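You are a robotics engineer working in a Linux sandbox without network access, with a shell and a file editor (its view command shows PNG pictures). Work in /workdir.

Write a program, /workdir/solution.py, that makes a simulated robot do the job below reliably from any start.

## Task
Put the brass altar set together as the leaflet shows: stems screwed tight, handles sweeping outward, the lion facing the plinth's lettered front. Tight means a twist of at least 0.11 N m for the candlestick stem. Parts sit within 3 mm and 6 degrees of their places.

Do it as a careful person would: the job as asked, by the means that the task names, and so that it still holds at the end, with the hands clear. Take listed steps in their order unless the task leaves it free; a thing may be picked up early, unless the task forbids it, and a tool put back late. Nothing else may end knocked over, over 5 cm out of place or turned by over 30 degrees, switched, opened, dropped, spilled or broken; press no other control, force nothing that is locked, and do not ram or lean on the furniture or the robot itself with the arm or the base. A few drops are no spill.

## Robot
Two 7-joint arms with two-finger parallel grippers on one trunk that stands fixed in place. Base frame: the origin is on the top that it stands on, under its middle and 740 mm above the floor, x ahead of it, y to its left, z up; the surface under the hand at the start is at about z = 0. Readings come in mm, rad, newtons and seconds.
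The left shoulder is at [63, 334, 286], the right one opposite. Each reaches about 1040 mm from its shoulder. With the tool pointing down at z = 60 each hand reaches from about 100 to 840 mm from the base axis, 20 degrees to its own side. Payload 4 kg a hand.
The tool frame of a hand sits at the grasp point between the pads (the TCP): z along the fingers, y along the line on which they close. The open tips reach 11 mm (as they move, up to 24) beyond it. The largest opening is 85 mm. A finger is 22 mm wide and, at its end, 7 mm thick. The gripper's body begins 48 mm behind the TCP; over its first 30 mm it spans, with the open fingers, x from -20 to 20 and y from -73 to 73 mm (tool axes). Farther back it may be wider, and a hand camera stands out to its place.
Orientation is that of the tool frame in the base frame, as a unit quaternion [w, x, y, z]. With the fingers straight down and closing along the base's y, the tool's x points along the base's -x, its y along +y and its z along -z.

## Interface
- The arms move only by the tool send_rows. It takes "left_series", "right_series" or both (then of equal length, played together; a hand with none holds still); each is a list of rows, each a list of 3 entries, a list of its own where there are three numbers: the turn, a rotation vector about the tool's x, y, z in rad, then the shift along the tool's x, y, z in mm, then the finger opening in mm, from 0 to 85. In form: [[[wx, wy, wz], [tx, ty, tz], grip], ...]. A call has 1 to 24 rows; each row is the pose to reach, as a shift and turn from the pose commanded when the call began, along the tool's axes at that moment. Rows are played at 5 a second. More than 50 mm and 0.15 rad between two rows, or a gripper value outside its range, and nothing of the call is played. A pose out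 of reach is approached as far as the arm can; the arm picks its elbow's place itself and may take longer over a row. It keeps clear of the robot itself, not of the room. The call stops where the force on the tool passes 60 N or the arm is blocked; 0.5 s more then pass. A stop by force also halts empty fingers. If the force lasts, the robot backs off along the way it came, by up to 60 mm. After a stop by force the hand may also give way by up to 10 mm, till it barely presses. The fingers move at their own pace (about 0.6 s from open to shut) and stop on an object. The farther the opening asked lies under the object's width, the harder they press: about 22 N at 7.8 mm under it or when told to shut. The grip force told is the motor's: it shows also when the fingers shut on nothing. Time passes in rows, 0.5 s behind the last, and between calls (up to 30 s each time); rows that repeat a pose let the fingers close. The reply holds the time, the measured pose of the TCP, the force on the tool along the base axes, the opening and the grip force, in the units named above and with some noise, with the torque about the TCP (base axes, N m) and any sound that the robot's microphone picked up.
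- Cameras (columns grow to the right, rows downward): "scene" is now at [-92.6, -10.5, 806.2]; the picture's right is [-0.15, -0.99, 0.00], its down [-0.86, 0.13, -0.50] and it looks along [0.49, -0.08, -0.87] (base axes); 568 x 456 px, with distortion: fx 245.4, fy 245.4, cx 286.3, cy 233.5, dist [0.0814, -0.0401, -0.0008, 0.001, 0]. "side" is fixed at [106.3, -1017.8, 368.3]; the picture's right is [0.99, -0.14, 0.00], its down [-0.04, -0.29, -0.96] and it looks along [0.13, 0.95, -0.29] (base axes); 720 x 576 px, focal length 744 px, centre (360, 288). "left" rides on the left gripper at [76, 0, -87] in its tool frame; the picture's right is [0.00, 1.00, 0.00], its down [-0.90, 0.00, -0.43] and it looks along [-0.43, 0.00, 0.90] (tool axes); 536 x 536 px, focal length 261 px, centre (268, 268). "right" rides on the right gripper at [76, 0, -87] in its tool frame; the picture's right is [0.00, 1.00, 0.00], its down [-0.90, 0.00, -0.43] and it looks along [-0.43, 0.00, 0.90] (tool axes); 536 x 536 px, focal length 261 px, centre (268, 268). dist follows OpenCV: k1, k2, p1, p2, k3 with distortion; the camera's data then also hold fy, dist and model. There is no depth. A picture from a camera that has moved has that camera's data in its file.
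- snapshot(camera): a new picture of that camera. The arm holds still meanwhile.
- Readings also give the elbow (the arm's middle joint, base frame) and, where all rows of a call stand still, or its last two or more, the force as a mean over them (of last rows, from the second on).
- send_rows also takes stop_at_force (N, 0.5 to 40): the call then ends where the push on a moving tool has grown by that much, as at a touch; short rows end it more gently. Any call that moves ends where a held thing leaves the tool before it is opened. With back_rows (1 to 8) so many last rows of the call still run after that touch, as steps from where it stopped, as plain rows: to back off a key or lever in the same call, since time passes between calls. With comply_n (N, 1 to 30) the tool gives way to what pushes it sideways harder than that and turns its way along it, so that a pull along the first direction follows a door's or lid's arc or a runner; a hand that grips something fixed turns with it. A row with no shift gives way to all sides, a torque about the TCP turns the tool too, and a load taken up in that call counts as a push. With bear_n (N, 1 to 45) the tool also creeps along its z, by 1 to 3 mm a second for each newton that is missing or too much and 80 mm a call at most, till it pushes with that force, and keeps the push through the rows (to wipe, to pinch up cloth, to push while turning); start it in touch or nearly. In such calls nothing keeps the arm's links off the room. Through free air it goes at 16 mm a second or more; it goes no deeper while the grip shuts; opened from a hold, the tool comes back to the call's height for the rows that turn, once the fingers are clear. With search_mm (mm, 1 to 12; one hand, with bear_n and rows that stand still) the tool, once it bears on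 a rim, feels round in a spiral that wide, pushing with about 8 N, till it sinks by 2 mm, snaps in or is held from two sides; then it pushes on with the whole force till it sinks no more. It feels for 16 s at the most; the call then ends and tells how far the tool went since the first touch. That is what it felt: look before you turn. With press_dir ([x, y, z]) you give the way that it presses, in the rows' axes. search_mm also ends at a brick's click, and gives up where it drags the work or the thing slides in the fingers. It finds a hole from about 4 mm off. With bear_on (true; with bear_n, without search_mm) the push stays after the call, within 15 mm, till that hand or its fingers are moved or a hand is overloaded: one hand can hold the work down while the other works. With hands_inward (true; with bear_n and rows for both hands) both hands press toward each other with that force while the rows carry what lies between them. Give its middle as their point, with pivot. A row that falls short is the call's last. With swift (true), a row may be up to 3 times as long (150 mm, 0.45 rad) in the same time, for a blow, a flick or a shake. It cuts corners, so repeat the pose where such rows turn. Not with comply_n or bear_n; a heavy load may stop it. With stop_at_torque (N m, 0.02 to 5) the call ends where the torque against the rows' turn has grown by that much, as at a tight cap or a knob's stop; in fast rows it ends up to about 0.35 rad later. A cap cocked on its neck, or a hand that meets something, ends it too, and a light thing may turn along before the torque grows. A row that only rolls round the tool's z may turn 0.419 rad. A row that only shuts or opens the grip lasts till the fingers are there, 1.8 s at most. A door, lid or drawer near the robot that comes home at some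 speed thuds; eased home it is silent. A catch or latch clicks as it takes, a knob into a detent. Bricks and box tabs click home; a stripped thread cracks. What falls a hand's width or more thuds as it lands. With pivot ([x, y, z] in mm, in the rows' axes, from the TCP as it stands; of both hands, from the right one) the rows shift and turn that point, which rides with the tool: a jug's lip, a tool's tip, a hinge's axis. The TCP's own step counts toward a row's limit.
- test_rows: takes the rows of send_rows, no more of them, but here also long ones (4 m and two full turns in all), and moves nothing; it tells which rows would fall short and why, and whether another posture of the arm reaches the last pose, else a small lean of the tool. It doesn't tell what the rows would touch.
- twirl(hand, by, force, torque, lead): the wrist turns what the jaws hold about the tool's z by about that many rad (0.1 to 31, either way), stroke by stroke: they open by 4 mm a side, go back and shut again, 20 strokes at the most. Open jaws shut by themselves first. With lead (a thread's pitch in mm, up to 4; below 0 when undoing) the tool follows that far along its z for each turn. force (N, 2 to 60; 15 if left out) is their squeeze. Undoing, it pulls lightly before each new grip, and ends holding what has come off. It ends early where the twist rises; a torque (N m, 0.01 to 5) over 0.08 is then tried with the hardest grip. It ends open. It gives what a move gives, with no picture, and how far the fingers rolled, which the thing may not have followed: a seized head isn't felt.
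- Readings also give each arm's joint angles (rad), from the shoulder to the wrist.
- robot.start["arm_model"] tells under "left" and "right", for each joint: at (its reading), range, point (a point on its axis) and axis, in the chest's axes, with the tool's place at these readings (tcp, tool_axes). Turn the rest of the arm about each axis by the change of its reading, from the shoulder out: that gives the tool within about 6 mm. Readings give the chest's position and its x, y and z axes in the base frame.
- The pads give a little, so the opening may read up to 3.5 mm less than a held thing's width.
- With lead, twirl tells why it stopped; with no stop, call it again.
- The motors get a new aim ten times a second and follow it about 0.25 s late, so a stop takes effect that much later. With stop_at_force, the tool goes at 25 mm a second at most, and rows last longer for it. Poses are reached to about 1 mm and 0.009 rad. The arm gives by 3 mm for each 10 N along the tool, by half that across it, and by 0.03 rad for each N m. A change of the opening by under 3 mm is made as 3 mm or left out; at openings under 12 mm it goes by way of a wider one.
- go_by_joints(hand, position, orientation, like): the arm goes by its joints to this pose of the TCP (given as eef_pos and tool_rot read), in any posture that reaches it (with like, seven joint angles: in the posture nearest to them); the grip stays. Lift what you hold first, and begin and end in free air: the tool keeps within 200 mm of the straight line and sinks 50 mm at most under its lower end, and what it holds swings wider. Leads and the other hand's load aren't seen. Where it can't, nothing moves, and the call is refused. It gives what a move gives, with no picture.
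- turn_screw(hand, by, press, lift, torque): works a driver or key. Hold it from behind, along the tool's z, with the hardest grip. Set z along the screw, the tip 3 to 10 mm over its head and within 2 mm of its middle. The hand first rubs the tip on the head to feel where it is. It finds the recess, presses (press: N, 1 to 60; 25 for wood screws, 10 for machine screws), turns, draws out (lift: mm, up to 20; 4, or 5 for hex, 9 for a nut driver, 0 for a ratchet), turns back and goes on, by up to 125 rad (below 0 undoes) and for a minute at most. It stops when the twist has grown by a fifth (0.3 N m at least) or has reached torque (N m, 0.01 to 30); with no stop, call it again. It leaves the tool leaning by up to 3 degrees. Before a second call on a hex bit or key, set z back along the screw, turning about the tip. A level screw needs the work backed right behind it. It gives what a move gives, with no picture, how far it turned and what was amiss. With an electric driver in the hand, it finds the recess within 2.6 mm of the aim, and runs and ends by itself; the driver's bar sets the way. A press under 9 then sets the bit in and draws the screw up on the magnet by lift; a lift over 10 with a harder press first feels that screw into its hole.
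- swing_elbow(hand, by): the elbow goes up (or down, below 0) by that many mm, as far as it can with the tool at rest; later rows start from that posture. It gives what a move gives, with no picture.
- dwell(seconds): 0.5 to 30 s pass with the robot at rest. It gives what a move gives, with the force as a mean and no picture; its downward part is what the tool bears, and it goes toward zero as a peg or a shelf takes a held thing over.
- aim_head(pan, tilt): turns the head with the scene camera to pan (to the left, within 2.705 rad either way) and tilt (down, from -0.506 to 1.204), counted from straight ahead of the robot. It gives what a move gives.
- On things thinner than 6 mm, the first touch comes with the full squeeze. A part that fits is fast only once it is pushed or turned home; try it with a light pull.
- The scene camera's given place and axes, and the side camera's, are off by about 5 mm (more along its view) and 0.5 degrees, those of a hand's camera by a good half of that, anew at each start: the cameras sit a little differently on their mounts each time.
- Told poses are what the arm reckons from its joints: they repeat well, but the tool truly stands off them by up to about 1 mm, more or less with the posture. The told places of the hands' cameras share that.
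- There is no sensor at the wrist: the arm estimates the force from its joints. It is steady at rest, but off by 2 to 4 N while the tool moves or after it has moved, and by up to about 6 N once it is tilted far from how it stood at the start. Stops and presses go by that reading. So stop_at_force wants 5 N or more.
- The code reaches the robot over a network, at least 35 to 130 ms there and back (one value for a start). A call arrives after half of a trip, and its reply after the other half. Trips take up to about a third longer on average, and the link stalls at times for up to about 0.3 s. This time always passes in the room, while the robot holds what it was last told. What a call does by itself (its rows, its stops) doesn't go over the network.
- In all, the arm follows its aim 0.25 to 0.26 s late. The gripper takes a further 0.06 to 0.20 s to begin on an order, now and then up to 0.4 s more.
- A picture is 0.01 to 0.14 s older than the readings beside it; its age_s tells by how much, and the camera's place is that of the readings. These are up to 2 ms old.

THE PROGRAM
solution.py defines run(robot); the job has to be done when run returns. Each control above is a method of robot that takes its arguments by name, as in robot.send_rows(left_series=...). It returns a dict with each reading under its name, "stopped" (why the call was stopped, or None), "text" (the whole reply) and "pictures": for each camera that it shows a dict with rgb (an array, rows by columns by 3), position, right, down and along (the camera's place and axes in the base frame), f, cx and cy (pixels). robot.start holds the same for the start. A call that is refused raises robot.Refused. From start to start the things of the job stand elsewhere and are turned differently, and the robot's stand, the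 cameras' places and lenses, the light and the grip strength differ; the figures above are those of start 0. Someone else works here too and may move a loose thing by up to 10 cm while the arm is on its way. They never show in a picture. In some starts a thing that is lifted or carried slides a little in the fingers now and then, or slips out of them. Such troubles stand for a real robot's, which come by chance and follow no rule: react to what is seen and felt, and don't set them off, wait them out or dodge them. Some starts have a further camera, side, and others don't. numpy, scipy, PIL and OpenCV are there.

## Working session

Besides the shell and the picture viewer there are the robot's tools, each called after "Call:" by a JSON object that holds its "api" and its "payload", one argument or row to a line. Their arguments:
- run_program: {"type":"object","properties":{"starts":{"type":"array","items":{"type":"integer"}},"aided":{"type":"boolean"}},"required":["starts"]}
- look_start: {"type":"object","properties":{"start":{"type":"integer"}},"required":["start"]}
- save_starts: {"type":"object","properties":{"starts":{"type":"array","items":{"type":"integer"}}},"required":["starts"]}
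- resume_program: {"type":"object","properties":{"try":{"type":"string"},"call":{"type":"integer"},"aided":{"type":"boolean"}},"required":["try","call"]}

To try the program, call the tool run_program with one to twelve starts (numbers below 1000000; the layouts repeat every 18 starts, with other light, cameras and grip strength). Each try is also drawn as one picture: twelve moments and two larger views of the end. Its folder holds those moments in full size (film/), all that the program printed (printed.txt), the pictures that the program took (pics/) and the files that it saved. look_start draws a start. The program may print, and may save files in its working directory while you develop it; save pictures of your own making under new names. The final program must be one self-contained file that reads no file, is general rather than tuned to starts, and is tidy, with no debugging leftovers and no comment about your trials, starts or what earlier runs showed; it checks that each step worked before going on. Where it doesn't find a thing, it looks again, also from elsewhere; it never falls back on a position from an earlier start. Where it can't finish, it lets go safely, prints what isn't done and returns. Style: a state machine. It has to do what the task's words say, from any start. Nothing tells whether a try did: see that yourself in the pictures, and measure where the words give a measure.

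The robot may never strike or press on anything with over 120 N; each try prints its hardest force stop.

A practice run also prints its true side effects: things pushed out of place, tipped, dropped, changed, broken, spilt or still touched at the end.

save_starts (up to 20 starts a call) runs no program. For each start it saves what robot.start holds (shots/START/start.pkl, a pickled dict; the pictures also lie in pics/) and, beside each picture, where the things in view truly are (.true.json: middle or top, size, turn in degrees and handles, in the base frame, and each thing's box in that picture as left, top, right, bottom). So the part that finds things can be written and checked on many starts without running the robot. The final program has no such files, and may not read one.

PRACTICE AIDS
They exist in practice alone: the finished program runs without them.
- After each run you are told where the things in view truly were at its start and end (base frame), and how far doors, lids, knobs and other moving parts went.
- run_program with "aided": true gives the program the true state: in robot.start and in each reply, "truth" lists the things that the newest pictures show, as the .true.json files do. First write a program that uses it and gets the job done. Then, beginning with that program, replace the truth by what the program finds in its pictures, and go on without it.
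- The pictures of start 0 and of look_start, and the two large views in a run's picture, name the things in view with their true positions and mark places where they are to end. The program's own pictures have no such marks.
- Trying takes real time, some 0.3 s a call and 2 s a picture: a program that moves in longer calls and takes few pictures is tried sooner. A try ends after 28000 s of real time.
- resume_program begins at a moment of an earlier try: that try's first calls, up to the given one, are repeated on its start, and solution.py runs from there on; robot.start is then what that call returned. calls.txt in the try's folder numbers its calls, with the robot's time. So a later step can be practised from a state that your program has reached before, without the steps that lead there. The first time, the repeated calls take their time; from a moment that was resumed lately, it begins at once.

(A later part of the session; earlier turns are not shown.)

```bash
cd /workdir; cat > tools_list.py <<'E'
import json,pickle,sys,glob,os
import numpy as np
for s in range(18):
    d=pickle.load(open(f'shots/{s}/start.pkl','rb'))
    T={}
    th=json.load(open(f'shots/{s}/pics/000_scene.true.json'))['things']
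    print('=== start',s,'L',d['left_eef_pos'],d['left_tool_rot'],'R',d['right_eef_pos'],d['right_tool_rot'],d['head pan, tilt'],d['chest position'],list(d['pictures']), d['pictures']['scene']['f'],d['pictures']['left']['f'],d['pictures']['scene']['position'])
    for t in th:
        if 'size' in t: print('   ',t['name'],t['centre'],t['size'],t['yaw'],t['tilt'],t['foot_top_z'])
E
python3 tools_list.py
```

```text
=== start 0 L [542.0, -40.1, 323.0] [0.0, 0.0, 1.0, 0.0] R [416.6, -455.3, 313.2] [0.002, -0.002, 1.0, 0.0] [-0.155, 1.051] [0.0, 0.0, 285.8] ['scene', 'right', 'left', 'side'] 245.4 261.3 [-92.6 -10.5 806.2]
    altar plinth [359.0, -72.0, 31.0] [300.0, 110.0, 61.0] -99.0 0 [0.0, 61.0]
    brass urn [384.0, -323.0, 51.0] [118.0, 84.0, 102.0] 82.0 0 [0.0, 102.0]
    urn handle [201.0, -356.0, 45.0] [34.0, 12.0, 72.0] -85.0 0 [9.0, 81.0]
    urn handle [207.0, -421.0, 45.0] [34.0, 12.0, 72.0] -85.0 0 [9.0, 81.0]
    lion lid [251.0, -515.0, 32.0] [53.0, 53.0, 63.0] -164.0 0 [0.0, 63.0]
    drip pan [114.0, 21.0, 7.0] [54.0, 54.0, 13.0] -19.0 0 [0.0, 13.0]
    candle socket [213.0, 2.0, 16.0] [24.0, 24.0, 31.0] -122.0 0 [0.0, 31.0]
    drip pan [281.0, 387.0, 7.0] [54.0, 54.0, 13.0] -90.0 0 [0.0, 13.0]
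    candle socket [218.0, 107.0, 16.0] [24.0, 24.0, 31.0] -123.0 0 [0.0, 31.0]
    candlestick stem [333.0, 225.0, 14.0] [28.0, 28.0, 90.0] -103.0 91 [-1.0, 28.0]
    candlestick stem [275.0, -390.0, 45.0] [28.0, 28.0, 90.0] -127.0 0 [0.0, 91.0]
    gift box leaflet [551.0, -430.0, 133.0] [420.0, 193.0, 265.0] 90.0 0 [0.0, 265.0]
=== start 1 L [485.1, 245.1, 255.5] [0.0, 0.0, 1.0, 0.0] R [440.9, -129.6, 344.5] [0.001, 0.0, 1.0, 0.0] [0.295, 1.162] [0.2, -0.2, 285.7] ['scene', 'right', 'left', 'side'] 282.4 261.3 [-102.4   17.5  798.9]
    altar plinth [368.0, 109.0, 31.0] [300.0, 110.0, 61.0] -90.0 0 [0.0, 61.0]
    brass urn [369.0, -136.0, 51.0] [118.0, 84.0, 102.0] -72.0 0 [0.0, 102.0]
    urn handle [300.0, -263.0, 45.0] [34.0, 12.0, 72.0] -73.0 0 [9.0, 81.0]
    urn handle [319.0, -325.0, 45.0] [34.0, 12.0, 72.0] -73.0 0 [9.0, 81.0]
    lion lid [263.0, -57.0, 32.0] [53.0, 53.0, 63.0] -178.0 0 [0.0, 63.0]
    drip pan [201.0, 64.0, 7.0] [54.0, 54.0, 13.0] 33.0 0 [0.0, 13.0]
    candle socket [267.0, 236.0, 16.0] [24.0, 24.0, 31.0] 77.0 0 [0.0, 31.0]
    drip pan [273.0, 592.0, 7.0] [54.0, 54.0, 13.0] -147.0 0 [0.0, 13.0]
    candle socket [272.0, 326.0, 16.0] [24.0, 24.0, 31.0] -45.0 0 [0.0, 31.0]
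    candlestick stem [274.0, 402.0, 14.0] [28.0, 28.0, 90.0] -27.0 91 [-1.0, 28.0]
    candlestick stem [386.0, -275.0, 45.0] [28.0, 28.0, 90.0] -67.0 0 [0.0, 91.0]
    altar set leaflet [576.0, 477.0, 133.0] [420.0, 193.0, 265.0] -81.0 0 [0.0, 265.0]
=== start 2 L [477.5, 459.1, 284.2] [0.0, 0.0, 1.0, 0.0] R [373.7, -43.1, 284.8] [0.0, 0.0, 1.0, 0.0] [0.237, 1.087] [-0.1, 0.1, 285.7] ['scene', 'right', 'left', 'side'] 294.1 261.3 [-96.2  15.4 803.6]
    altar plinth [373.0, 111.0, 31.0] [300.0, 110.0, 61.0] 96.0 0 [0.0, 61.0]
    brass urn [379.0, -145.0, 51.0] [118.0, 84.0, 102.0] -70.0 0 [0.0, 102.0]
    urn handle [251.0, -94.0, 45.0] [34.0, 12.0, 72.0] -76.0 0 [9.0, 81.0]
    urn handle [267.0, -157.0, 45.0] [34.0, 12.0, 72.0] -76.0 0 [9.0, 81.0]
    lion lid [195.0, 60.0, 32.0] [53.0, 53.0, 63.0] -110.0 0 [0.0, 63.0]
    drip pan [422.0, 388.0, 7.0] [54.0, 54.0, 13.0] -176.0 0 [0.0, 13.0]
    candle socket [342.0, 302.0, 16.0] [24.0, 24.0, 31.0] 22.0 0 [0.0, 31.0]
    drip pan [243.0, 541.0, 7.0] [54.0, 54.0, 13.0] 173.0 0 [0.0, 13.0]
    candle socket [287.0, 463.0, 16.0] [24.0, 24.0, 31.0] 166.0 0 [0.0, 31.0]
    candlestick stem [197.0, 287.0, 45.0] [28.0, 28.0, 90.0] -74.0 0 [0.0, 91.0]
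    candlestick stem [347.0, -264.0, 45.0] [28.0, 28.0, 90.0] -72.0 0 [0.0, 91.0]
    altar set leaflet [576.0, 464.0, 133.0] [420.0, 193.0, 265.0] -89.0 0 [0.0, 265.0]
    handle stand [259.0, -126.0, 10.0] [120.0, 45.0, 20.0] -76.0 0 [0.0, 20.0]
    gift box leaflet [551.0, -280.0, 133.0] [420.0, 193.0, 265.0] 90.0 0 [0.0, 265.0]
=== start 3 L [374.9, -29.2, 348.4] [0.0, 0.0, 1.0, 0.0] R [446.3, -570.1, 342.7] [0.0, 0.001, 1.0, 0.0] [-0.096, 1.148] [-0.0, 0.1, 285.9] ['scene', 'right', 'left', 'side'] 284.3 261.3 [-99.1  -5.8 799.8]
    altar plinth [310.0, -50.0, 31.0] [300.0, 110.0, 61.0] -90.0 0 [0.0, 61.0]
    brass urn [325.0, -300.0, 51.0] [118.0, 84.0, 102.0] -70.0 0 [0.0, 102.0]
    urn handle [199.0, -373.0, 45.0] [34.0, 12.0, 72.0] -84.0 0 [9.0, 81.0]
    urn handle [206.0, -438.0, 45.0] [34.0, 12.0, 72.0] -84.0 0 [9.0, 81.0]
    lion lid [188.0, -173.0, 32.0] [53.0, 53.0, 63.0] -25.0 0 [0.0, 63.0]
    drip pan [342.0, 191.0, 7.0] [54.0, 54.0, 13.0] -105.0 0 [0.0, 13.0]
    candle socket [194.0, -99.0, 16.0] [24.0, 24.0, 31.0] -128.0 0 [0.0, 31.0]
    drip pan [192.0, 161.0, 7.0] [54.0, 54.0, 13.0] 99.0 0 [0.0, 13.0]
    candle socket [231.0, 375.0, 16.0] [24.0, 24.0, 31.0] 111.0 0 [0.0, 31.0]
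    candlestick stem [108.0, 202.0, 14.0] [28.0, 28.0, 90.0] 123.0 91 [-1.0, 28.0]
    candlestick stem [316.0, -410.0, 45.0] [28.0, 28.0, 90.0] -79.0 0 [0.0, 91.0]
    gift box leaflet [501.0, -430.0, 133.0] [420.0, 193.0, 265.0] 90.0 0 [0.0, 265.0]
    xylophone leaflet [509.0, -870.0, 133.0] [420.0, 193.0, 265.0] -90.0 0 [0.0, 265.0]
=== start 4 L [375.3, -28.9, 347.9] [0.0, 0.0, 1.0, 0.0] R [410.4, -357.8, 330.6] [0.001, 0.002, 1.0, 0.0] [-0.417, 1.03] [0.0, 0.0, 285.7] ['scene', 'right', 'left', 'side'] 272.4 261.3 [-96.4 -28.2 807.5]
    altar plinth [349.0, -58.0, 31.0] [300.0, 110.0, 61.0] -96.0 0 [0.0, 61.0]
    brass urn [185.0, -140.0, 51.0] [118.0, 84.0, 102.0] -180.0 0 [0.0, 102.0]
    urn handle [260.0, -339.0, 45.0] [34.0, 12.0, 72.0] -110.0 0 [9.0, 81.0]
    urn handle [238.0, -400.0, 45.0] [34.0, 12.0, 72.0] -110.0 0 [9.0, 81.0]
    lion lid [296.0, -512.0, 32.0] [53.0, 53.0, 63.0] 37.0 0 [0.0, 63.0]
    drip pan [390.0, 183.0, 7.0] [54.0, 54.0, 13.0] -68.0 0 [0.0, 13.0]
    candle socket [482.0, 61.0, 16.0] [24.0, 24.0, 31.0] 22.0 0 [0.0, 31.0]
    drip pan [135.0, 22.0, 7.0] [54.0, 54.0, 13.0] 81.0 0 [0.0, 13.0]
    candle socket [327.0, 216.0, 16.0] [24.0, 24.0, 31.0] 178.0 0 [0.0, 31.0]
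    candlestick stem [203.0, 124.0, 14.0] [28.0, 28.0, 90.0] 55.0 91 [-1.0, 28.0]
    candlestick stem [355.0, -316.0, 45.0] [28.0, 28.0, 90.0] -58.0 0 [0.0, 91.0]
    gift box leaflet [551.0, -430.0, 133.0] [420.0, 193.0, 265.0] 90.0 0 [0.0, 265.0]
    handle stand [249.0, -370.0, 10.0] [120.0, 45.0, 20.0] -110.0 0 [0.0, 20.0]
=== start 5 L [538.8, 70.4, 337.3] [0.0, 0.0, 1.0, 0.0] R [428.8, -468.6, 337.7] [0.0, 0.0, 1.0, -0.001] [-0.147, 1.1] [0.1, 0.0, 285.8] ['scene', 'right', 'left', 'side'] 242.6 261.3 [-96.   -9.4 802.8]
    altar plinth [368.0, -60.0, 31.0] [300.0, 110.0, 61.0] -90.0 0 [0.0, 61.0]
    brass urn [370.0, -311.0, 51.0] [118.0, 84.0, 102.0] -70.0 0 [0.0, 102.0]
    urn handle [226.0, -347.0, 45.0] [34.0, 12.0, 72.0] -90.0 0 [9.0, 81.0]
    urn handle [226.0, -412.0, 45.0] [34.0, 12.0, 72.0] -90.0 0 [9.0, 81.0]
    lion lid [135.0, -60.0, 32.0] [53.0, 53.0, 63.0] 94.0 0 [0.0, 63.0]
    drip pan [318.0, 151.0, 7.0] [54.0, 54.0, 13.0] 16.0 0 [0.0, 13.0]
    candle socket [266.0, -7.0, 16.0] [24.0, 24.0, 31.0] 108.0 0 [0.0, 31.0]
    drip pan [168.0, 19.0, 7.0] [54.0, 54.0, 13.0] -160.0 0 [0.0, 13.0]
    candle socket [140.0, 276.0, 16.0] [24.0, 24.0, 31.0] -62.0 0 [0.0, 31.0]
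    candlestick stem [353.0, 228.0, 14.0] [28.0, 28.0, 90.0] -176.0 91 [-1.0, 28.0]
    candlestick stem [363.0, -427.0, 45.0] [28.0, 28.0, 90.0] -104.0 0 [0.0, 91.0]
    gift box leaflet [551.0, -430.0, 133.0] [420.0, 193.0, 265.0] 90.0 0 [0.0, 265.0]
    altar set leaflet [585.0, 317.0, 133.0] [420.0, 193.0, 265.0] -92.0 0 [0.0, 265.0]
=== start 6 L [542.7, 29.6, 330.4] [0.0, 0.0, 1.0, 0.0] R [436.1, -451.5, 253.9] [0.001, 0.0, 1.0, 0.0] [-0.201, 1.115] [0.1, 0.1, 285.8] ['scene', 'right', 'left', 'side'] 282.6 261.3 [-97.7 -12.7 801.8]
    altar plinth [319.0, -10.0, 31.0] [300.0, 110.0, 61.0] 6.0 0 [0.0, 61.0]
    brass urn [320.0, -200.0, 51.0] [118.0, 84.0, 102.0] -81.0 0 [0.0, 102.0]
    urn handle [164.0, -335.0, 45.0] [34.0, 12.0, 72.0] -85.0 0 [9.0, 81.0]
    urn handle [169.0, -400.0, 45.0] [34.0, 12.0, 72.0] -85.0 0 [9.0, 81.0]
    lion lid [266.0, -509.0, 32.0] [53.0, 53.0, 63.0] -46.0 0 [0.0, 63.0]
    drip pan [314.0, 152.0, 7.0] [54.0, 54.0, 13.0] -13.0 0 [0.0, 13.0]
    candle socket [288.0, 352.0, 16.0] [24.0, 24.0, 31.0] 71.0 0 [0.0, 31.0]
    drip pan [178.0, 159.0, 7.0] [54.0, 54.0, 13.0] -36.0 0 [0.0, 13.0]
    candle socket [438.0, 127.0, 16.0] [24.0, 24.0, 31.0] -75.0 0 [0.0, 31.0]
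    candlestick stem [351.0, 270.0, 14.0] [28.0, 28.0, 90.0] -115.0 91 [-1.0, 28.0]
    candlestick stem [319.0, -367.0, 14.0] [28.0, 28.0, 90.0] -128.0 91 [-1.0, 28.0]
    gift box leaflet [551.0, -380.0, 133.0] [420.0, 193.0, 265.0] 90.0 0 [0.0, 265.0]
=== start 7 L [541.1, -49.4, 300.4] [0.0, 0.001, 1.0, 0.0] R [443.8, -607.9, 280.3] [0.001, -0.001, 1.0, -0.001] [-0.162, 1.077] [0.2, 0.2, 285.8] ['scene', 'right', 'left', 'side'] 281.6 261.3 [-94.4 -10.8 804.3]
    altar plinth [360.0, -50.0, 31.0] [300.0, 110.0, 61.0] -90.0 0 [0.0, 61.0]
    brass urn [356.0, -304.0, 51.0] [118.0, 84.0, 102.0] 96.0 0 [0.0, 102.0]
    urn handle [240.0, -412.0, 45.0] [34.0, 12.0, 72.0] -92.0 0 [9.0, 81.0]
    urn handle [238.0, -477.0, 45.0] [34.0, 12.0, 72.0] -92.0 0 [9.0, 81.0]
    lion lid [225.0, -131.0, 32.0] [53.0, 53.0, 63.0] -35.0 0 [0.0, 63.0]
    drip pan [209.0, 326.0, 7.0] [54.0, 54.0, 13.0] 164.0 0 [0.0, 13.0]
    candle socket [148.0, 97.0, 16.0] [24.0, 24.0, 31.0] -87.0 0 [0.0, 31.0]
    drip pan [371.0, 210.0, 7.0] [54.0, 54.0, 13.0] 77.0 0 [0.0, 13.0]
    candle socket [252.0, -1.0, 16.0] [24.0, 24.0, 31.0] -140.0 0 [0.0, 31.0]
    candlestick stem [223.0, 113.0, 14.0] [28.0, 28.0, 90.0] -91.0 91 [-1.0, 28.0]
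    candlestick stem [368.0, -424.0, 14.0] [28.0, 28.0, 90.0] -137.0 91 [-1.0, 28.0]
    gift box leaflet [551.0, -430.0, 133.0] [420.0, 193.0, 265.0] 90.0 0 [0.0, 265.0]
=== start 8 L [456.6, 53.3, 247.0] [0.0, 0.0, 1.0, 0.0] R [443.8, -314.0, 252.0] [0.001, 0.001, 1.0, 0.0] [-0.126, 1.044] [0.1, 0.1, 285.8] ['scene', 'right', 'left', 'side'] 273.8 261.3 [-91.9  -8.6 806.5]
    altar plinth [379.0, -105.0, 31.0] [300.0, 110.0, 61.0] 90.0 0 [0.0, 61.0]
    brass urn [153.0, -125.0, 51.0] [118.0, 84.0, 102.0] -10.0 0 [0.0, 102.0]
    urn handle [230.0, -451.0, 45.0] [34.0, 12.0, 72.0] -55.0 0 [9.0, 81.0]
    urn handle [267.0, -505.0, 45.0] [34.0, 12.0, 72.0] -55.0 0 [9.0, 81.0]
    lion lid [485.0, -224.0, 32.0] [53.0, 53.0, 63.0] -88.0 0 [0.0, 63.0]
    drip pan [268.0, -43.0, 7.0] [54.0, 54.0, 13.0] 77.0 0 [0.0, 13.0]
    candle socket [310.0, 350.0, 16.0] [24.0, 24.0, 31.0] 172.0 0 [0.0, 31.0]
    drip pan [245.0, 47.0, 7.0] [54.0, 54.0, 13.0] 161.0 0 [0.0, 13.0]
    candle socket [336.0, 261.0, 16.0] [24.0, 24.0, 31.0] -151.0 0 [0.0, 31.0]
    candlestick stem [277.0, 175.0, 14.0] [28.0, 28.0, 90.0] -149.0 91 [-1.0, 28.0]
    candlestick stem [366.0, -404.0, 14.0] [28.0, 28.0, 90.0] 178.0 91 [-1.0, 28.0]
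    gift box leaflet [551.0, -480.0, 133.0] [420.0, 193.0, 265.0] 90.0 0 [0.0, 265.0]
    altar set leaflet [538.0, 279.0, 133.0] [420.0, 193.0, 265.0] -89.0 0 [0.0, 265.0]
=== start 9 L [440.8, 131.1, 339.5] [0.0, -0.001, 1.0, 0.0] R [429.1, -166.4, 325.0] [-0.001, 0.001, 1.0, 0.0] [-0.047, 1.1] [-0.1, 0.0, 285.7] ['scene', 'right', 'left', 'side'] 258.7 261.3 [-95.3  -3.1 802.8]
    altar plinth [351.0, -11.0, 31.0] [300.0, 110.0, 61.0] -91.0 0 [0.0, 61.0]
    brass urn [360.0, -262.0, 51.0] [118.0, 84.0, 102.0] 77.0 0 [0.0, 102.0]
    urn handle [187.0, -339.0, 45.0] [34.0, 12.0, 72.0] -63.0 0 [9.0, 81.0]
    urn handle [216.0, -397.0, 45.0] [34.0, 12.0, 72.0] -63.0 0 [9.0, 81.0]
    lion lid [181.0, 12.0, 32.0] [53.0, 53.0, 63.0] -110.0 0 [0.0, 63.0]
    drip pan [484.0, 112.0, 7.0] [54.0, 54.0, 13.0] 180.0 0 [0.0, 13.0]
    candle socket [191.0, 273.0, 16.0] [24.0, 24.0, 31.0] -62.0 0 [0.0, 31.0]
    drip pan [205.0, 99.0, 7.0] [54.0, 54.0, 13.0] 107.0 0 [0.0, 13.0]
    candle socket [210.0, 379.0, 16.0] [24.0, 24.0, 31.0] -96.0 0 [0.0, 31.0]
    candlestick stem [320.0, 241.0, 14.0] [28.0, 28.0, 90.0] -89.0 91 [-1.0, 28.0]
    candlestick stem [367.0, -405.0, 14.0] [28.0, 28.0, 90.0] 114.0 91 [-1.0, 28.0]
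    gift box leaflet [551.0, -380.0, 133.0] [420.0, 193.0, 265.0] 90.0 0 [0.0, 265.0]
    altar set leaflet [587.0, 370.0, 133.0] [420.0, 193.0, 265.0] -92.0 0 [0.0, 265.0]
=== start 10 L [543.0, 24.2, 292.9] [0.0, 0.0, 1.0, 0.0] R [430.9, -418.0, 271.1] [0.0, 0.0, 1.0, 0.0] [-0.178, 1.091] [-0.1, 0.1, 285.6] ['scene', 'right', 'left', 'side'] 257.1 261.3 [-95.7 -11.5 803.4]
    altar plinth [360.0, -100.0, 31.0] [300.0, 110.0, 61.0] -90.0 0 [0.0, 61.0]
    brass urn [375.0, -563.0, 51.0] [118.0, 84.0, 102.0] -3.0 0 [0.0, 102.0]
    urn handle [219.0, -363.0, 45.0] [34.0, 12.0, 72.0] -106.0 0 [9.0, 81.0]
    urn handle [201.0, -426.0, 45.0] [34.0, 12.0, 72.0] -106.0 0 [9.0, 81.0]
    lion lid [196.0, -82.0, 32.0] [53.0, 53.0, 63.0] -21.0 0 [0.0, 63.0]
    drip pan [320.0, 112.0, 7.0] [54.0, 54.0, 13.0] -37.0 0 [0.0, 13.0]
    candle socket [462.0, -70.0, 16.0] [24.0, 24.0, 31.0] -174.0 0 [0.0, 31.0]
    drip pan [288.0, 366.0, 7.0] [54.0, 54.0, 13.0] -157.0 0 [0.0, 13.0]
    candle socket [156.0, 264.0, 16.0] [24.0, 24.0, 31.0] -115.0 0 [0.0, 31.0]
    candlestick stem [198.0, 52.0, 14.0] [28.0, 28.0, 90.0] -124.0 91 [-1.0, 28.0]
    candlestick stem [311.0, -336.0, 14.0] [28.0, 28.0, 90.0] 128.0 91 [-1.0, 28.0]
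    gift box leaflet [551.0, -480.0, 133.0] [420.0, 193.0, 265.0] 90.0 0 [0.0, 265.0]
=== start 11 L [204.1, 637.7, 328.7] [0.0, 0.001, 1.0, 0.0] R [375.9, -15.6, 327.8] [0.0, 0.001, 1.0, 0.0] [0.319, 1.201] [0.0, -0.2, 285.8] ['scene', 'right', 'left', 'side'] 263.2 261.3 [-105.7   18.   796.6]
    altar plinth [343.0, 206.0, 31.0] [300.0, 110.0, 61.0] -85.0 0 [0.0, 61.0]
    brass urn [370.0, -36.0, 51.0] [118.0, 84.0, 102.0] -76.0 0 [0.0, 102.0]
    urn handle [189.0, -1.0, 45.0] [34.0, 12.0, 72.0] -127.0 0 [9.0, 81.0]
    urn handle [151.0, -53.0, 45.0] [34.0, 12.0, 72.0] -127.0 0 [9.0, 81.0]
    lion lid [116.0, -160.0, 32.0] [53.0, 53.0, 63.0] -60.0 0 [0.0, 63.0]
    drip pan [192.0, 150.0, 7.0] [54.0, 54.0, 13.0] -110.0 0 [0.0, 13.0]
    candle socket [135.0, 266.0, 16.0] [24.0, 24.0, 31.0] 172.0 0 [0.0, 31.0]
    drip pan [253.0, 523.0, 7.0] [54.0, 54.0, 13.0] 143.0 0 [0.0, 13.0]
    candle socket [410.0, 427.0, 16.0] [24.0, 24.0, 31.0] 142.0 0 [0.0, 31.0]
    candlestick stem [338.0, 476.0, 14.0] [28.0, 28.0, 90.0] -76.0 91 [-1.0, 28.0]
    candlestick stem [359.0, -197.0, 14.0] [28.0, 28.0, 90.0] -162.0 91 [-1.0, 28.0]
    gift box leaflet [551.0, -180.0, 133.0] [420.0, 193.0, 265.0] 90.0 0 [0.0, 265.0]
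    handle stand [170.0, -27.0, 10.0] [120.0, 45.0, 20.0] -127.0 0 [0.0, 20.0]
    altar set leaflet [576.0, 578.0, 133.0] [420.0, 193.0, 265.0] -94.0 0 [0.0, 265.0]
=== start 12 L [373.5, -46.0, 245.2] [0.0, 0.0, 1.0, 0.0] R [168.3, -662.4, 324.6] [0.0, 0.001, 1.0, 0.001] [-0.471, 1.105] [0.0, 0.0, 285.9] ['scene', 'right', 'left', 'side'] 255.8 261.3 [-102.6  -29.2  802.5]
    altar plinth [354.0, -198.0, 31.0] [300.0, 110.0, 61.0] -90.0 0 [0.0, 61.0]
    brass urn [373.0, -464.0, 51.0] [118.0, 84.0, 102.0] -72.0 0 [0.0, 102.0]
    urn handle [212.0, -535.0, 45.0] [34.0, 12.0, 72.0] -71.0 0 [9.0, 81.0]
    urn handle [233.0, -596.0, 45.0] [34.0, 12.0, 72.0] -71.0 0 [9.0, 81.0]
    lion lid [262.0, -400.0, 32.0] [53.0, 53.0, 63.0] 172.0 0 [0.0, 63.0]
    drip pan [206.0, -241.0, 7.0] [54.0, 54.0, 13.0] 92.0 0 [0.0, 13.0]
    candle socket [108.0, 44.0, 16.0] [24.0, 24.0, 31.0] 80.0 0 [0.0, 31.0]
    drip pan [459.0, -113.0, 7.0] [54.0, 54.0, 13.0] -18.0 0 [0.0, 13.0]
    candle socket [239.0, -65.0, 16.0] [24.0, 24.0, 31.0] 8.0 0 [0.0, 31.0]
    candlestick stem [371.0, 57.0, 14.0] [28.0, 28.0, 90.0] 36.0 91 [-1.0, 28.0]
    candlestick stem [300.0, -596.0, 45.0] [28.0, 28.0, 90.0] -93.0 0 [0.0, 91.0]
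    altar set leaflet [568.0, 177.0, 133.0] [420.0, 193.0, 265.0] -92.0 0 [0.0, 265.0]
    handle stand [223.0, -566.0, 10.0] [120.0, 45.0, 20.0] -71.0 0 [0.0, 20.0]
=== start 13 L [487.6, 503.5, 341.1] [0.0, 0.0, 1.0, 0.0] R [376.0, -2.7, 353.8] [0.0, 0.001, 1.0, 0.0] [0.237, 1.072] [-0.1, -0.3, 285.6] ['scene', 'right', 'left', 'side'] 256.3 261.3 [-95.1  15.7 804.7]
    altar plinth [381.0, 213.0, 31.0] [300.0, 110.0, 61.0] -94.0 0 [0.0, 61.0]
    brass urn [379.0, -72.0, 51.0] [118.0, 84.0, 102.0] 96.0 0 [0.0, 102.0]
    urn handle [248.0, -43.0, 45.0] [34.0, 12.0, 72.0] -61.0 0 [9.0, 81.0]
    urn handle [280.0, -100.0, 45.0] [34.0, 12.0, 72.0] -61.0 0 [9.0, 81.0]
    lion lid [260.0, 58.0, 32.0] [53.0, 53.0, 63.0] -68.0 0 [0.0, 63.0]
    candle socket [206.0, 129.0, 16.0] [24.0, 24.0, 31.0] 81.0 0 [0.0, 31.0]
    drip pan [317.0, 570.0, 7.0] [54.0, 54.0, 13.0] -45.0 0 [0.0, 13.0]
    candle socket [339.0, 408.0, 16.0] [24.0, 24.0, 31.0] 6.0 0 [0.0, 31.0]
    candlestick stem [158.0, 304.0, 14.0] [28.0, 28.0, 90.0] 94.0 91 [-1.0, 28.0]
    candlestick stem [299.0, -215.0, 45.0] [28.0, 28.0, 90.0] -55.0 0 [0.0, 91.0]
    altar set leaflet [589.0, 556.0, 133.0] [420.0, 193.0, 265.0] -85.0 0 [0.0, 265.0]
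    handle stand [264.0, -72.0, 10.0] [120.0, 45.0, 20.0] -61.0 0 [0.0, 20.0]
    gift box leaflet [551.0, -180.0, 133.0] [420.0, 193.0, 265.0] 90.0 0 [0.0, 265.0]
    baked mooncake [750.0, 435.0, 16.0] [55.0, 55.0, 31.0] 90.0 0 [0.0, 31.0]
=== start 14 L [374.9, -35.4, 267.9] [0.0, -0.001, 1.0, 0.0] R [415.6, -644.8, 282.9] [0.0, 0.0, 1.0, 0.0] [-0.398, 1.117] [-0.1, -0.1, 285.8] ['scene', 'right', 'left', 'side'] 248.5 261.3 [-101.4  -24.6  801.7]
    altar plinth [360.0, -150.0, 31.0] [300.0, 110.0, 61.0] -90.0 0 [0.0, 61.0]
    brass urn [375.0, -386.0, 51.0] [118.0, 84.0, 102.0] -72.0 0 [0.0, 102.0]
    urn handle [219.0, -519.0, 45.0] [34.0, 12.0, 72.0] -71.0 0 [9.0, 81.0]
    urn handle [240.0, -580.0, 45.0] [34.0, 12.0, 72.0] -71.0 0 [9.0, 81.0]
    lion lid [206.0, -420.0, 32.0] [53.0, 53.0, 63.0] 153.0 0 [0.0, 63.0]
    drip pan [228.0, -248.0, 7.0] [54.0, 54.0, 13.0] 52.0 0 [0.0, 13.0]
    candle socket [110.0, 169.0, 16.0] [24.0, 24.0, 31.0] 154.0 0 [0.0, 31.0]
    drip pan [174.0, -111.0, 7.0] [54.0, 54.0, 13.0] 59.0 0 [0.0, 13.0]
    candle socket [420.0, 48.0, 16.0] [24.0, 24.0, 31.0] 6.0 0 [0.0, 31.0]
    candlestick stem [254.0, 82.0, 14.0] [28.0, 28.0, 90.0] -125.0 91 [-1.0, 28.0]
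    candlestick stem [393.0, -523.0, 14.0] [28.0, 28.0, 90.0] -89.0 91 [-1.0, 28.0]
    gift box leaflet [551.0, -530.0, 133.0] [420.0, 193.0, 265.0] 90.0 0 [0.0, 265.0]
    handle stand [230.0, -550.0, 10.0] [120.0, 45.0, 20.0] -71.0 0 [0.0, 20.0]
    altar set leaflet [557.0, 210.0, 133.0] [420.0, 193.0, 265.0] -88.0 0 [0.0, 265.0]
=== start 15 L [434.3, 394.0, 267.2] [0.0, 0.0, 1.0, 0.0] R [374.7, -26.8, 342.1] [0.0, 0.0, 1.0, 0.0] [0.274, 1.173] [0.1, 0.1, 285.8] ['scene', 'right', 'left', 'side'] 268.3 261.3 [-102.9   16.1  798.2]
    altar plinth [360.0, 200.0, 31.0] [300.0, 110.0, 61.0] -90.0 0 [0.0, 61.0]
    brass urn [139.0, 64.0, 51.0] [118.0, 84.0, 102.0] 61.0 0 [0.0, 102.0]
    urn handle [298.0, -75.0, 45.0] [34.0, 12.0, 72.0] -105.0 0 [9.0, 81.0]
    urn handle [281.0, -137.0, 45.0] [34.0, 12.0, 72.0] -105.0 0 [9.0, 81.0]
    lion lid [465.0, 169.0, 32.0] [53.0, 53.0, 63.0] -149.0 0 [0.0, 63.0]
    drip pan [395.0, 664.0, 7.0] [54.0, 54.0, 13.0] 130.0 0 [0.0, 13.0]
    candle socket [250.0, 130.0, 16.0] [24.0, 24.0, 31.0] -5.0 0 [0.0, 31.0]
    drip pan [240.0, 467.0, 7.0] [54.0, 54.0, 13.0] 138.0 0 [0.0, 13.0]
    candle socket [216.0, 263.0, 16.0] [24.0, 24.0, 31.0] -13.0 0 [0.0, 31.0]
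    candlestick stem [400.0, 446.0, 45.0] [28.0, 28.0, 90.0] -103.0 0 [0.0, 91.0]
    candlestick stem [414.0, -45.0, 45.0] [28.0, 28.0, 90.0] -73.0 0 [0.0, 91.0]
    altar set leaflet [564.0, 567.0, 133.0] [420.0, 193.0, 265.0] -89.0 0 [0.0, 265.0]
    handle stand [290.0, -107.0, 10.0] [120.0, 45.0, 20.0] -105.0 0 [0.0, 20.0]
    gift box leaflet [551.0, -180.0, 133.0] [420.0, 193.0, 265.0] 90.0 0 [0.0, 265.0]
=== start 16 L [433.2, 154.2, 288.7] [0.0, 0.0, 1.0, 0.0] R [449.2, -306.1, 334.8] [0.0, 0.0, 1.0, 0.0] [0.089, 1.201] [-0.0, 0.1, 285.7] ['scene', 'right', 'left', 'side'] 246.3 261.3 [-103.     5.1  796.6]
    altar plinth [292.0, 59.0, 31.0] [300.0, 110.0, 61.0] -89.0 0 [0.0, 61.0]
    brass urn [108.0, -140.0, 51.0] [118.0, 84.0, 102.0] 108.0 0 [0.0, 102.0]
    urn handle [330.0, -182.0, 45.0] [34.0, 12.0, 72.0] -107.0 0 [9.0, 81.0]
    urn handle [311.0, -244.0, 45.0] [34.0, 12.0, 72.0] -107.0 0 [9.0, 81.0]
    lion lid [222.0, -413.0, 32.0] [53.0, 53.0, 63.0] -94.0 0 [0.0, 63.0]
    drip pan [410.0, 87.0, 7.0] [54.0, 54.0, 13.0] -10.0 0 [0.0, 13.0]
    candle socket [37.0, 221.0, 16.0] [24.0, 24.0, 31.0] -119.0 0 [0.0, 31.0]
    drip pan [296.0, 422.0, 7.0] [54.0, 54.0, 13.0] 110.0 0 [0.0, 13.0]
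    candle socket [304.0, 343.0, 16.0] [24.0, 24.0, 31.0] 130.0 0 [0.0, 31.0]
    candlestick stem [164.0, 262.0, 14.0] [28.0, 28.0, 90.0] -100.0 91 [-1.0, 28.0]
    candlestick stem [292.0, -346.0, 45.0] [28.0, 28.0, 90.0] -113.0 0 [0.0, 91.0]
    gift box leaflet [501.0, -330.0, 133.0] [420.0, 193.0, 265.0] 90.0 0 [0.0, 265.0]
    altar set leaflet [498.0, 404.0, 133.0] [420.0, 193.0, 265.0] -94.0 0 [0.0, 265.0]
=== start 17 L [428.1, 469.9, 323.0] [0.0, 0.001, 1.0, 0.0] R [372.9, 49.3, 330.1] [0.0, 0.0, 1.0, 0.001] [0.316, 1.096] [0.1, 0.1, 285.8] ['scene', 'right', 'left', 'side'] 248.2 261.3 [-98.2  20.2 803.1]
    altar plinth [360.0, 200.0, 31.0] [300.0, 110.0, 61.0] -90.0 0 [0.0, 61.0]
    brass urn [373.0, -35.0, 51.0] [118.0, 84.0, 102.0] -73.0 0 [0.0, 102.0]
    urn handle [206.0, -65.0, 45.0] [34.0, 12.0, 72.0] -89.0 0 [9.0, 81.0]
    urn handle [207.0, -130.0, 45.0] [34.0, 12.0, 72.0] -89.0 0 [9.0, 81.0]
    lion lid [234.0, 66.0, 32.0] [53.0, 53.0, 63.0] -58.0 0 [0.0, 63.0]
    drip pan [209.0, 327.0, 7.0] [54.0, 54.0, 13.0] 74.0 0 [0.0, 13.0]
    candle socket [183.0, 434.0, 16.0] [24.0, 24.0, 31.0] 121.0 0 [0.0, 31.0]
    drip pan [358.0, 565.0, 7.0] [54.0, 54.0, 13.0] 84.0 0 [0.0, 13.0]
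    candle socket [215.0, 524.0, 16.0] [24.0, 24.0, 31.0] 126.0 0 [0.0, 31.0]
    candlestick stem [326.0, 426.0, 14.0] [28.0, 28.0, 90.0] -5.0 91 [-1.0, 28.0]
    candlestick stem [347.0, -170.0, 45.0] [28.0, 28.0, 90.0] -101.0 0 [0.0, 91.0]
    altar set leaflet [560.0, 573.0, 133.0] [420.0, 193.0, 265.0] -94.0 0 [0.0, 265.0]
    gift box leaflet [551.0, -180.0, 133.0] [420.0, 193.0, 265.0] 90.0 0 [0.0, 265.0]
    handle stand [206.0, -98.0, 10.0] [120.0, 45.0, 20.0] -89.0 0 [0.0, 20.0]
```

```bash
cd /workdir; mkdir -p v; python3 -c "
import cv2,numpy as np
for k in range(3):
    ims=[cv2.imread(f'shots/{s}/pics/000_scene.png') for s in range(6*k,6*k+6)]
    ims=[cv2.resize(i,(568,456)) for i in ims]
    cv2.imwrite(f'v/scenes{k}.png',np.vstack([np.hstack(ims[:3]),np.hstack(ims[3:])]))
for s in range(18):
    print(s,[cv2.imread(f'shots/{s}/pics/000_{c}.png').shape for c in ['scene','left','right','side']])
"
```

```text
0 [(456, 568, 3), (536, 536, 3), (536, 536, 3), (576, 720, 3)]
1 [(456, 568, 3), (536, 536, 3), (536, 536, 3), (576, 720, 3)]
2 [(456, 568, 3), (536, 536, 3), (536, 536, 3), (576, 720, 3)]
3 [(456, 568, 3), (536, 536, 3), (536, 536, 3), (576, 720, 3)]
4 [(456, 568, 3), (536, 536, 3), (536, 536, 3), (576, 720, 3)]
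5 [(456, 568, 3), (536, 536, 3), (536, 536, 3), (576, 720, 3)]
6 [(456, 568, 3), (536, 536, 3), (536, 536, 3), (576, 720, 3)]
7 [(456, 568, 3), (536, 536, 3), (536, 536, 3), (576, 720, 3)]
8 [(456, 568, 3), (536, 536, 3), (536, 536, 3), (576, 720, 3)]
9 [(456, 568, 3), (536, 536, 3), (536, 536, 3), (576, 720, 3)]
10 [(456, 568, 3), (536, 536, 3), (536, 536, 3), (576, 720, 3)]
11 [(456, 568, 3), (536, 536, 3), (536, 536, 3), (576, 720, 3)]
12 [(456, 568, 3), (536, 536, 3), (536, 536, 3), (576, 720, 3)]
13 [(456, 568, 3), (536, 536, 3), (536, 536, 3), (576, 720, 3)]
14 [(456, 568, 3), (536, 536, 3), (536, 536, 3), (576, 720, 3)]
15 [(456, 568, 3), (536, 536, 3), (536, 536, 3), (576, 720, 3)]
16 [(456, 568, 3), (536, 536, 3), (536, 536, 3), (576, 720, 3)]
17 [(456, 568, 3), (536, 536, 3), (536, 536, 3), (576, 720, 3)]
```

View /workdir/v/scenes0.png

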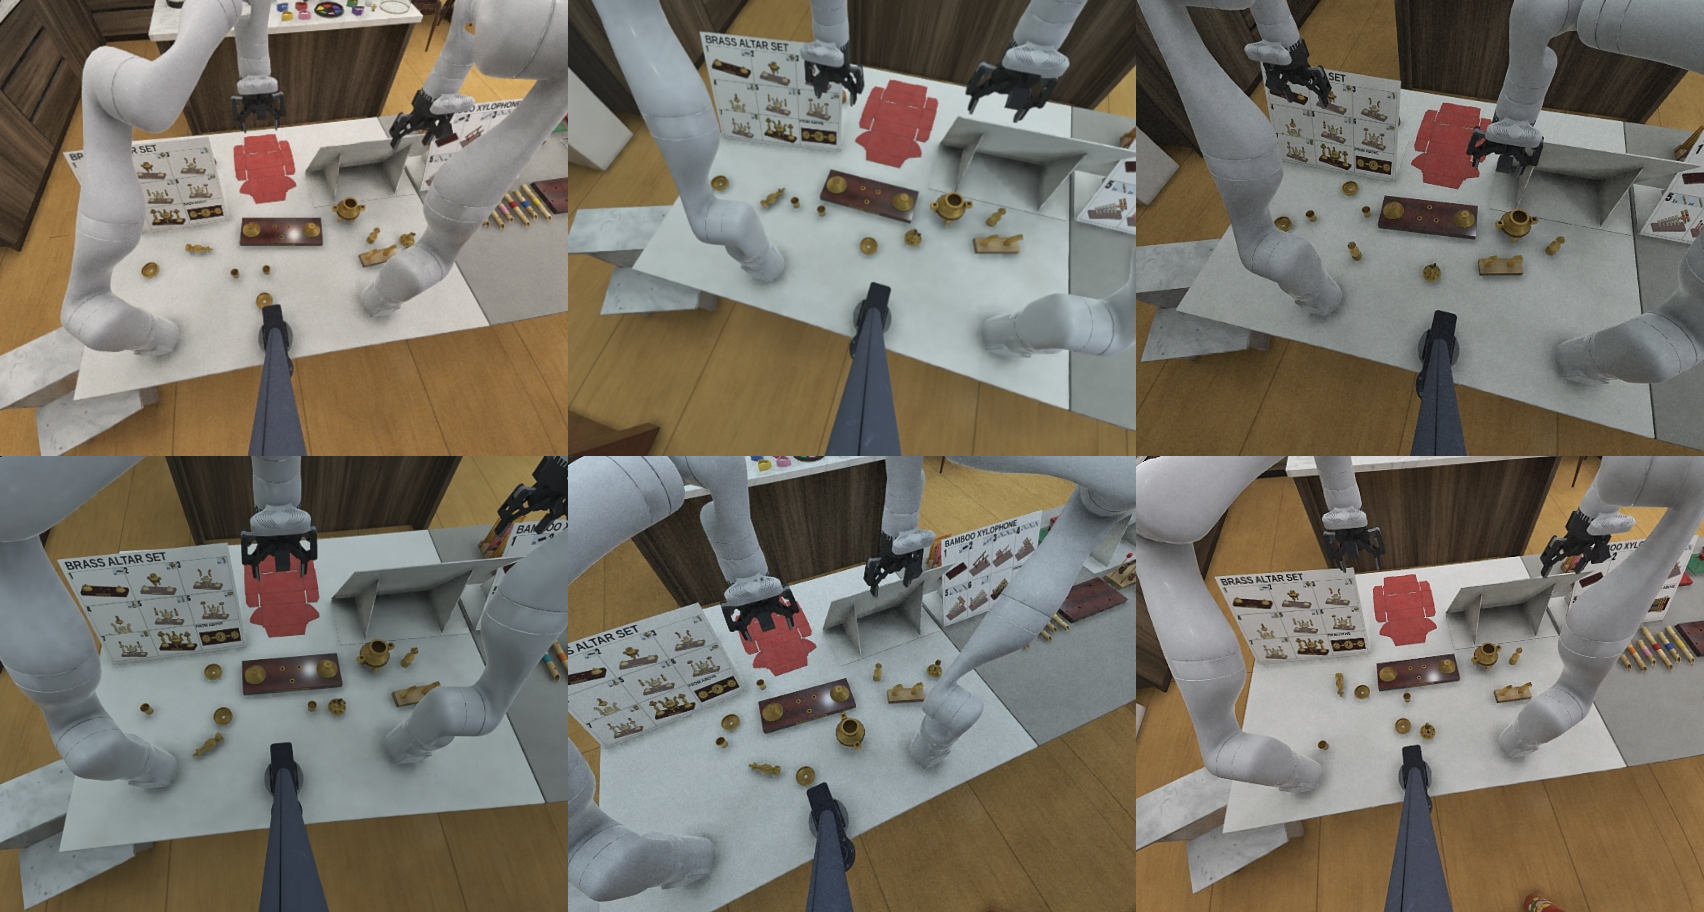

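View /workdir/v/scenes1.png

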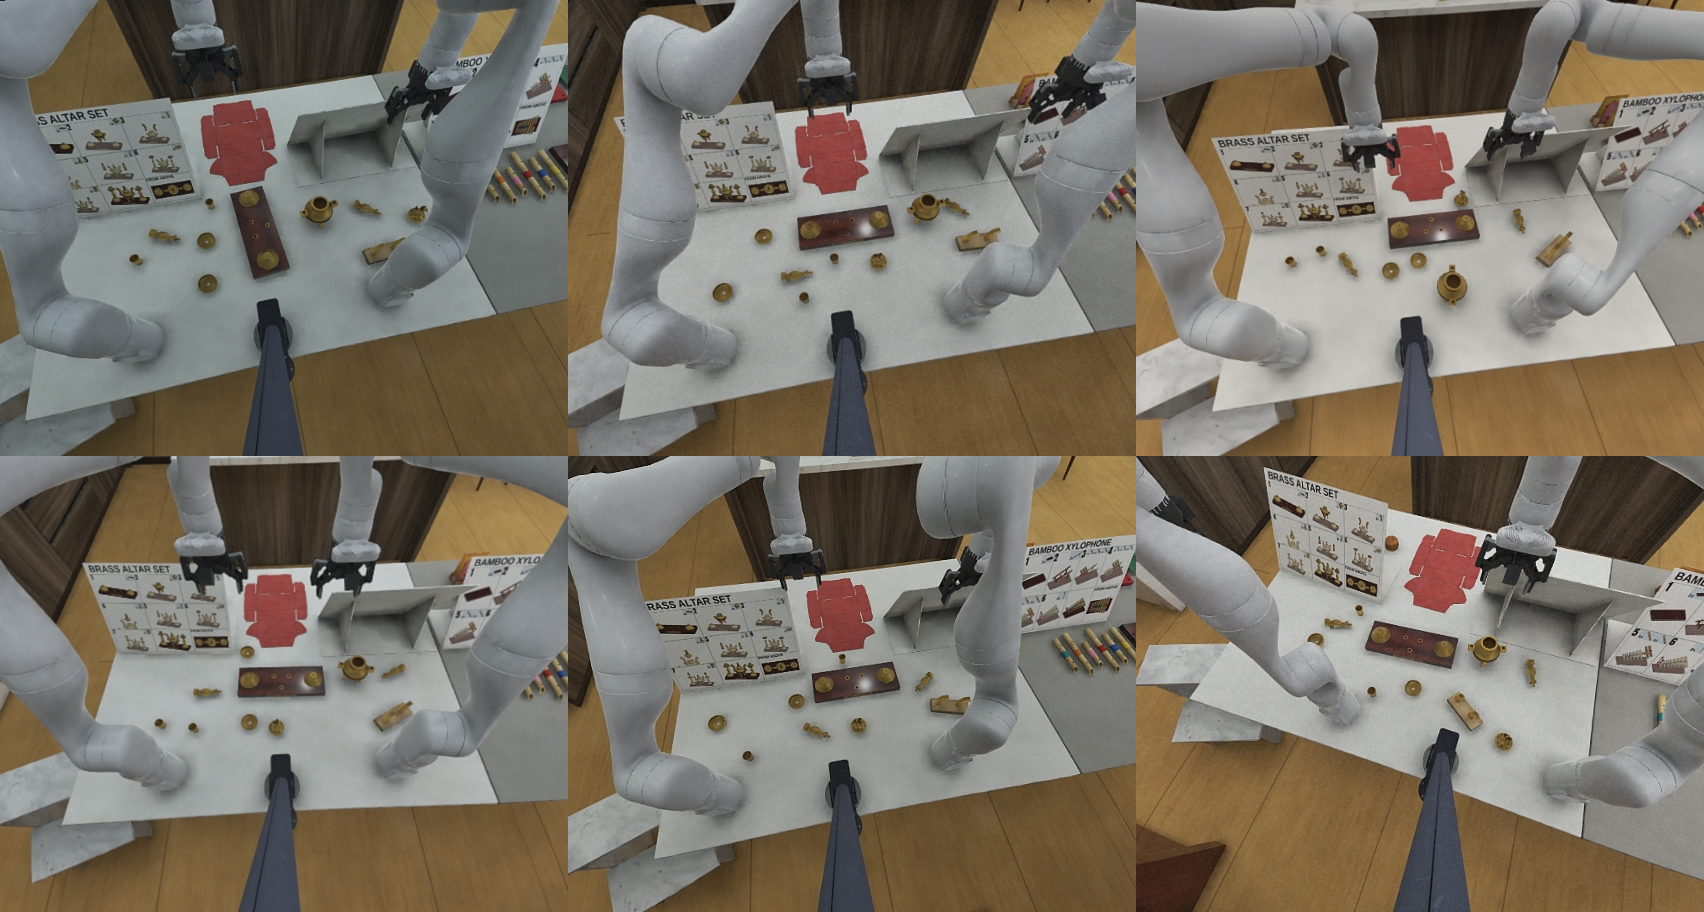

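View /workdir/v/scenes2.png

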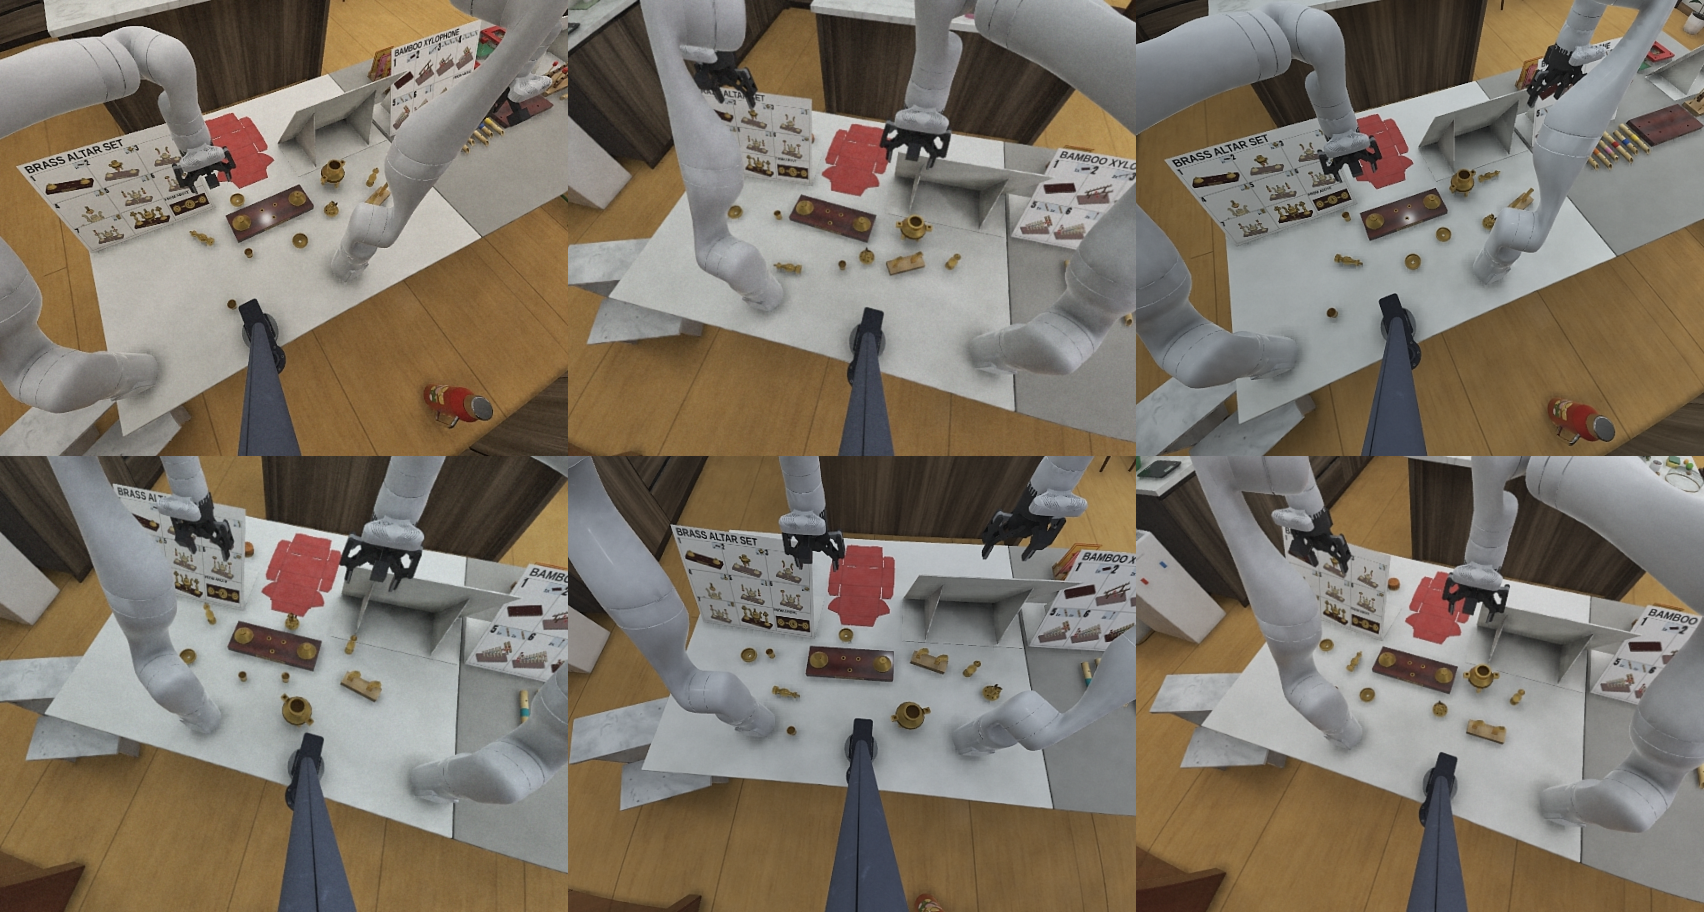

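```bash
cd /workdir; mkdir -p dev; cat > dev/base0.py <<'E'
import numpy as np, cv2, pickle, json
from scipy.spatial.transform import Rotation as Rot
def Rq(q): return Rot.from_quat([q[1],q[2],q[3],q[0]]).as_matrix()
def qR(R):
    x,y,z,w=Rot.from_matrix(R).as_quat(); return [float(w),float(x),float(y),float(z)]
def Rz(a): return Rot.from_euler('z',a).as_matrix()
def Ry(a): return Rot.from_euler('y',a).as_matrix()
def Rx(a): return Rot.from_euler('x',a).as_matrix()
DOWN=np.diag([-1.,1,-1])
CAM=np.array([76.,0,-87])
class Bot:
    def __init__(s,robot):
        s.r=robot; s.last=robot.start; s.grip={'left':85,'right':85}; s.n=0
    def pose(s,h): return np.array(s.last[h+'_eef_pos']),Rq(s.last[h+'_tool_rot'])
    def upd(s,r):
        if 'left_eef_pos' in r: s.last=r
        return r
    def move(s,h,p,R=None,grip=None,step=45,astep=0.14,**kw):
        if grip is not None: s.grip[h]=grip
        p=np.array(p,float)
        while True:
            p0,R0=s.pose(h)
            if R is None: R=R0
            d=R0.T@(p-p0); w=Rot.from_matrix(R0.T@R).as_rotvec()
            n=max(1,int(np.ceil(max(np.linalg.norm(d)/step,np.linalg.norm(w)/astep))))
            rows=[[list(map(float,w*i/n)),list(map(float,d*i/n)),float(s.grip[h])] for i in range(1,min(n,24)+1)]
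            r=s.upd(s.r.send_rows(**{h+'_series':rows},**kw))
            if r['stopped']: print('STOP',r['stopped'])
            if n<=24 or r['stopped']: break
        p1,R1=s.pose(h)
        print(h,'move',np.round(p,1),'err',np.round(p1-p,1),np.round(Rot.from_matrix(R.T@R1).as_rotvec(),3),'q',s.last[h+'_joint angles'],'t',s.last['time'])
        return r
    def snap(s,c,name=None):
        r=s.r.snapshot(camera=c); pic=r['pictures'][c]
        s.n+=1
        name=name or f'p{s.n:03d}'
        pickle.dump(dict(pic=pic,last={k:v for k,v in s.last.items() if k!='pictures'},r={k:v for k,v in r.items() if k!='pictures'}),open(name+'.pkl','wb'))
        return pic
    def camto(s,h,c,yaw,pitch):
        R=Rz(yaw)@Ry(-pitch)@DOWN
        return s.move(h,np.array(c)-R@CAM,R)
E
cat > dev/x1.py <<'E'
def run(robot):
    b=Bot(robot)
    r=b.camto('left',[330,370,330],0,0.75)
    print(r.keys(), list(r.get('pictures',{})))
    print(r['text'])
    r=robot.snapshot(camera='left'); print(r.keys()); print(r['text'])
    for y in (240,370,500):
        for (x,z) in ((450,330),(400,250)):
            b.camto('left',[x,y,z],0,0.9)
            b.snap('left')
E
cat dev/base0.py dev/x1.py > solution.py; cat shots/9/pics/000_side.json
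```

```text
{"position": [-136.6, -58.4, 1135.5], "right": [0.2712, -0.9625, 0.0], "down": [-0.9054, -0.2551, -0.3393], "along": [0.3266, 0.092, -0.9407], "f": 632.1, "cx": 360.0, "cy": 288.0, "age_s": 0.04}
```

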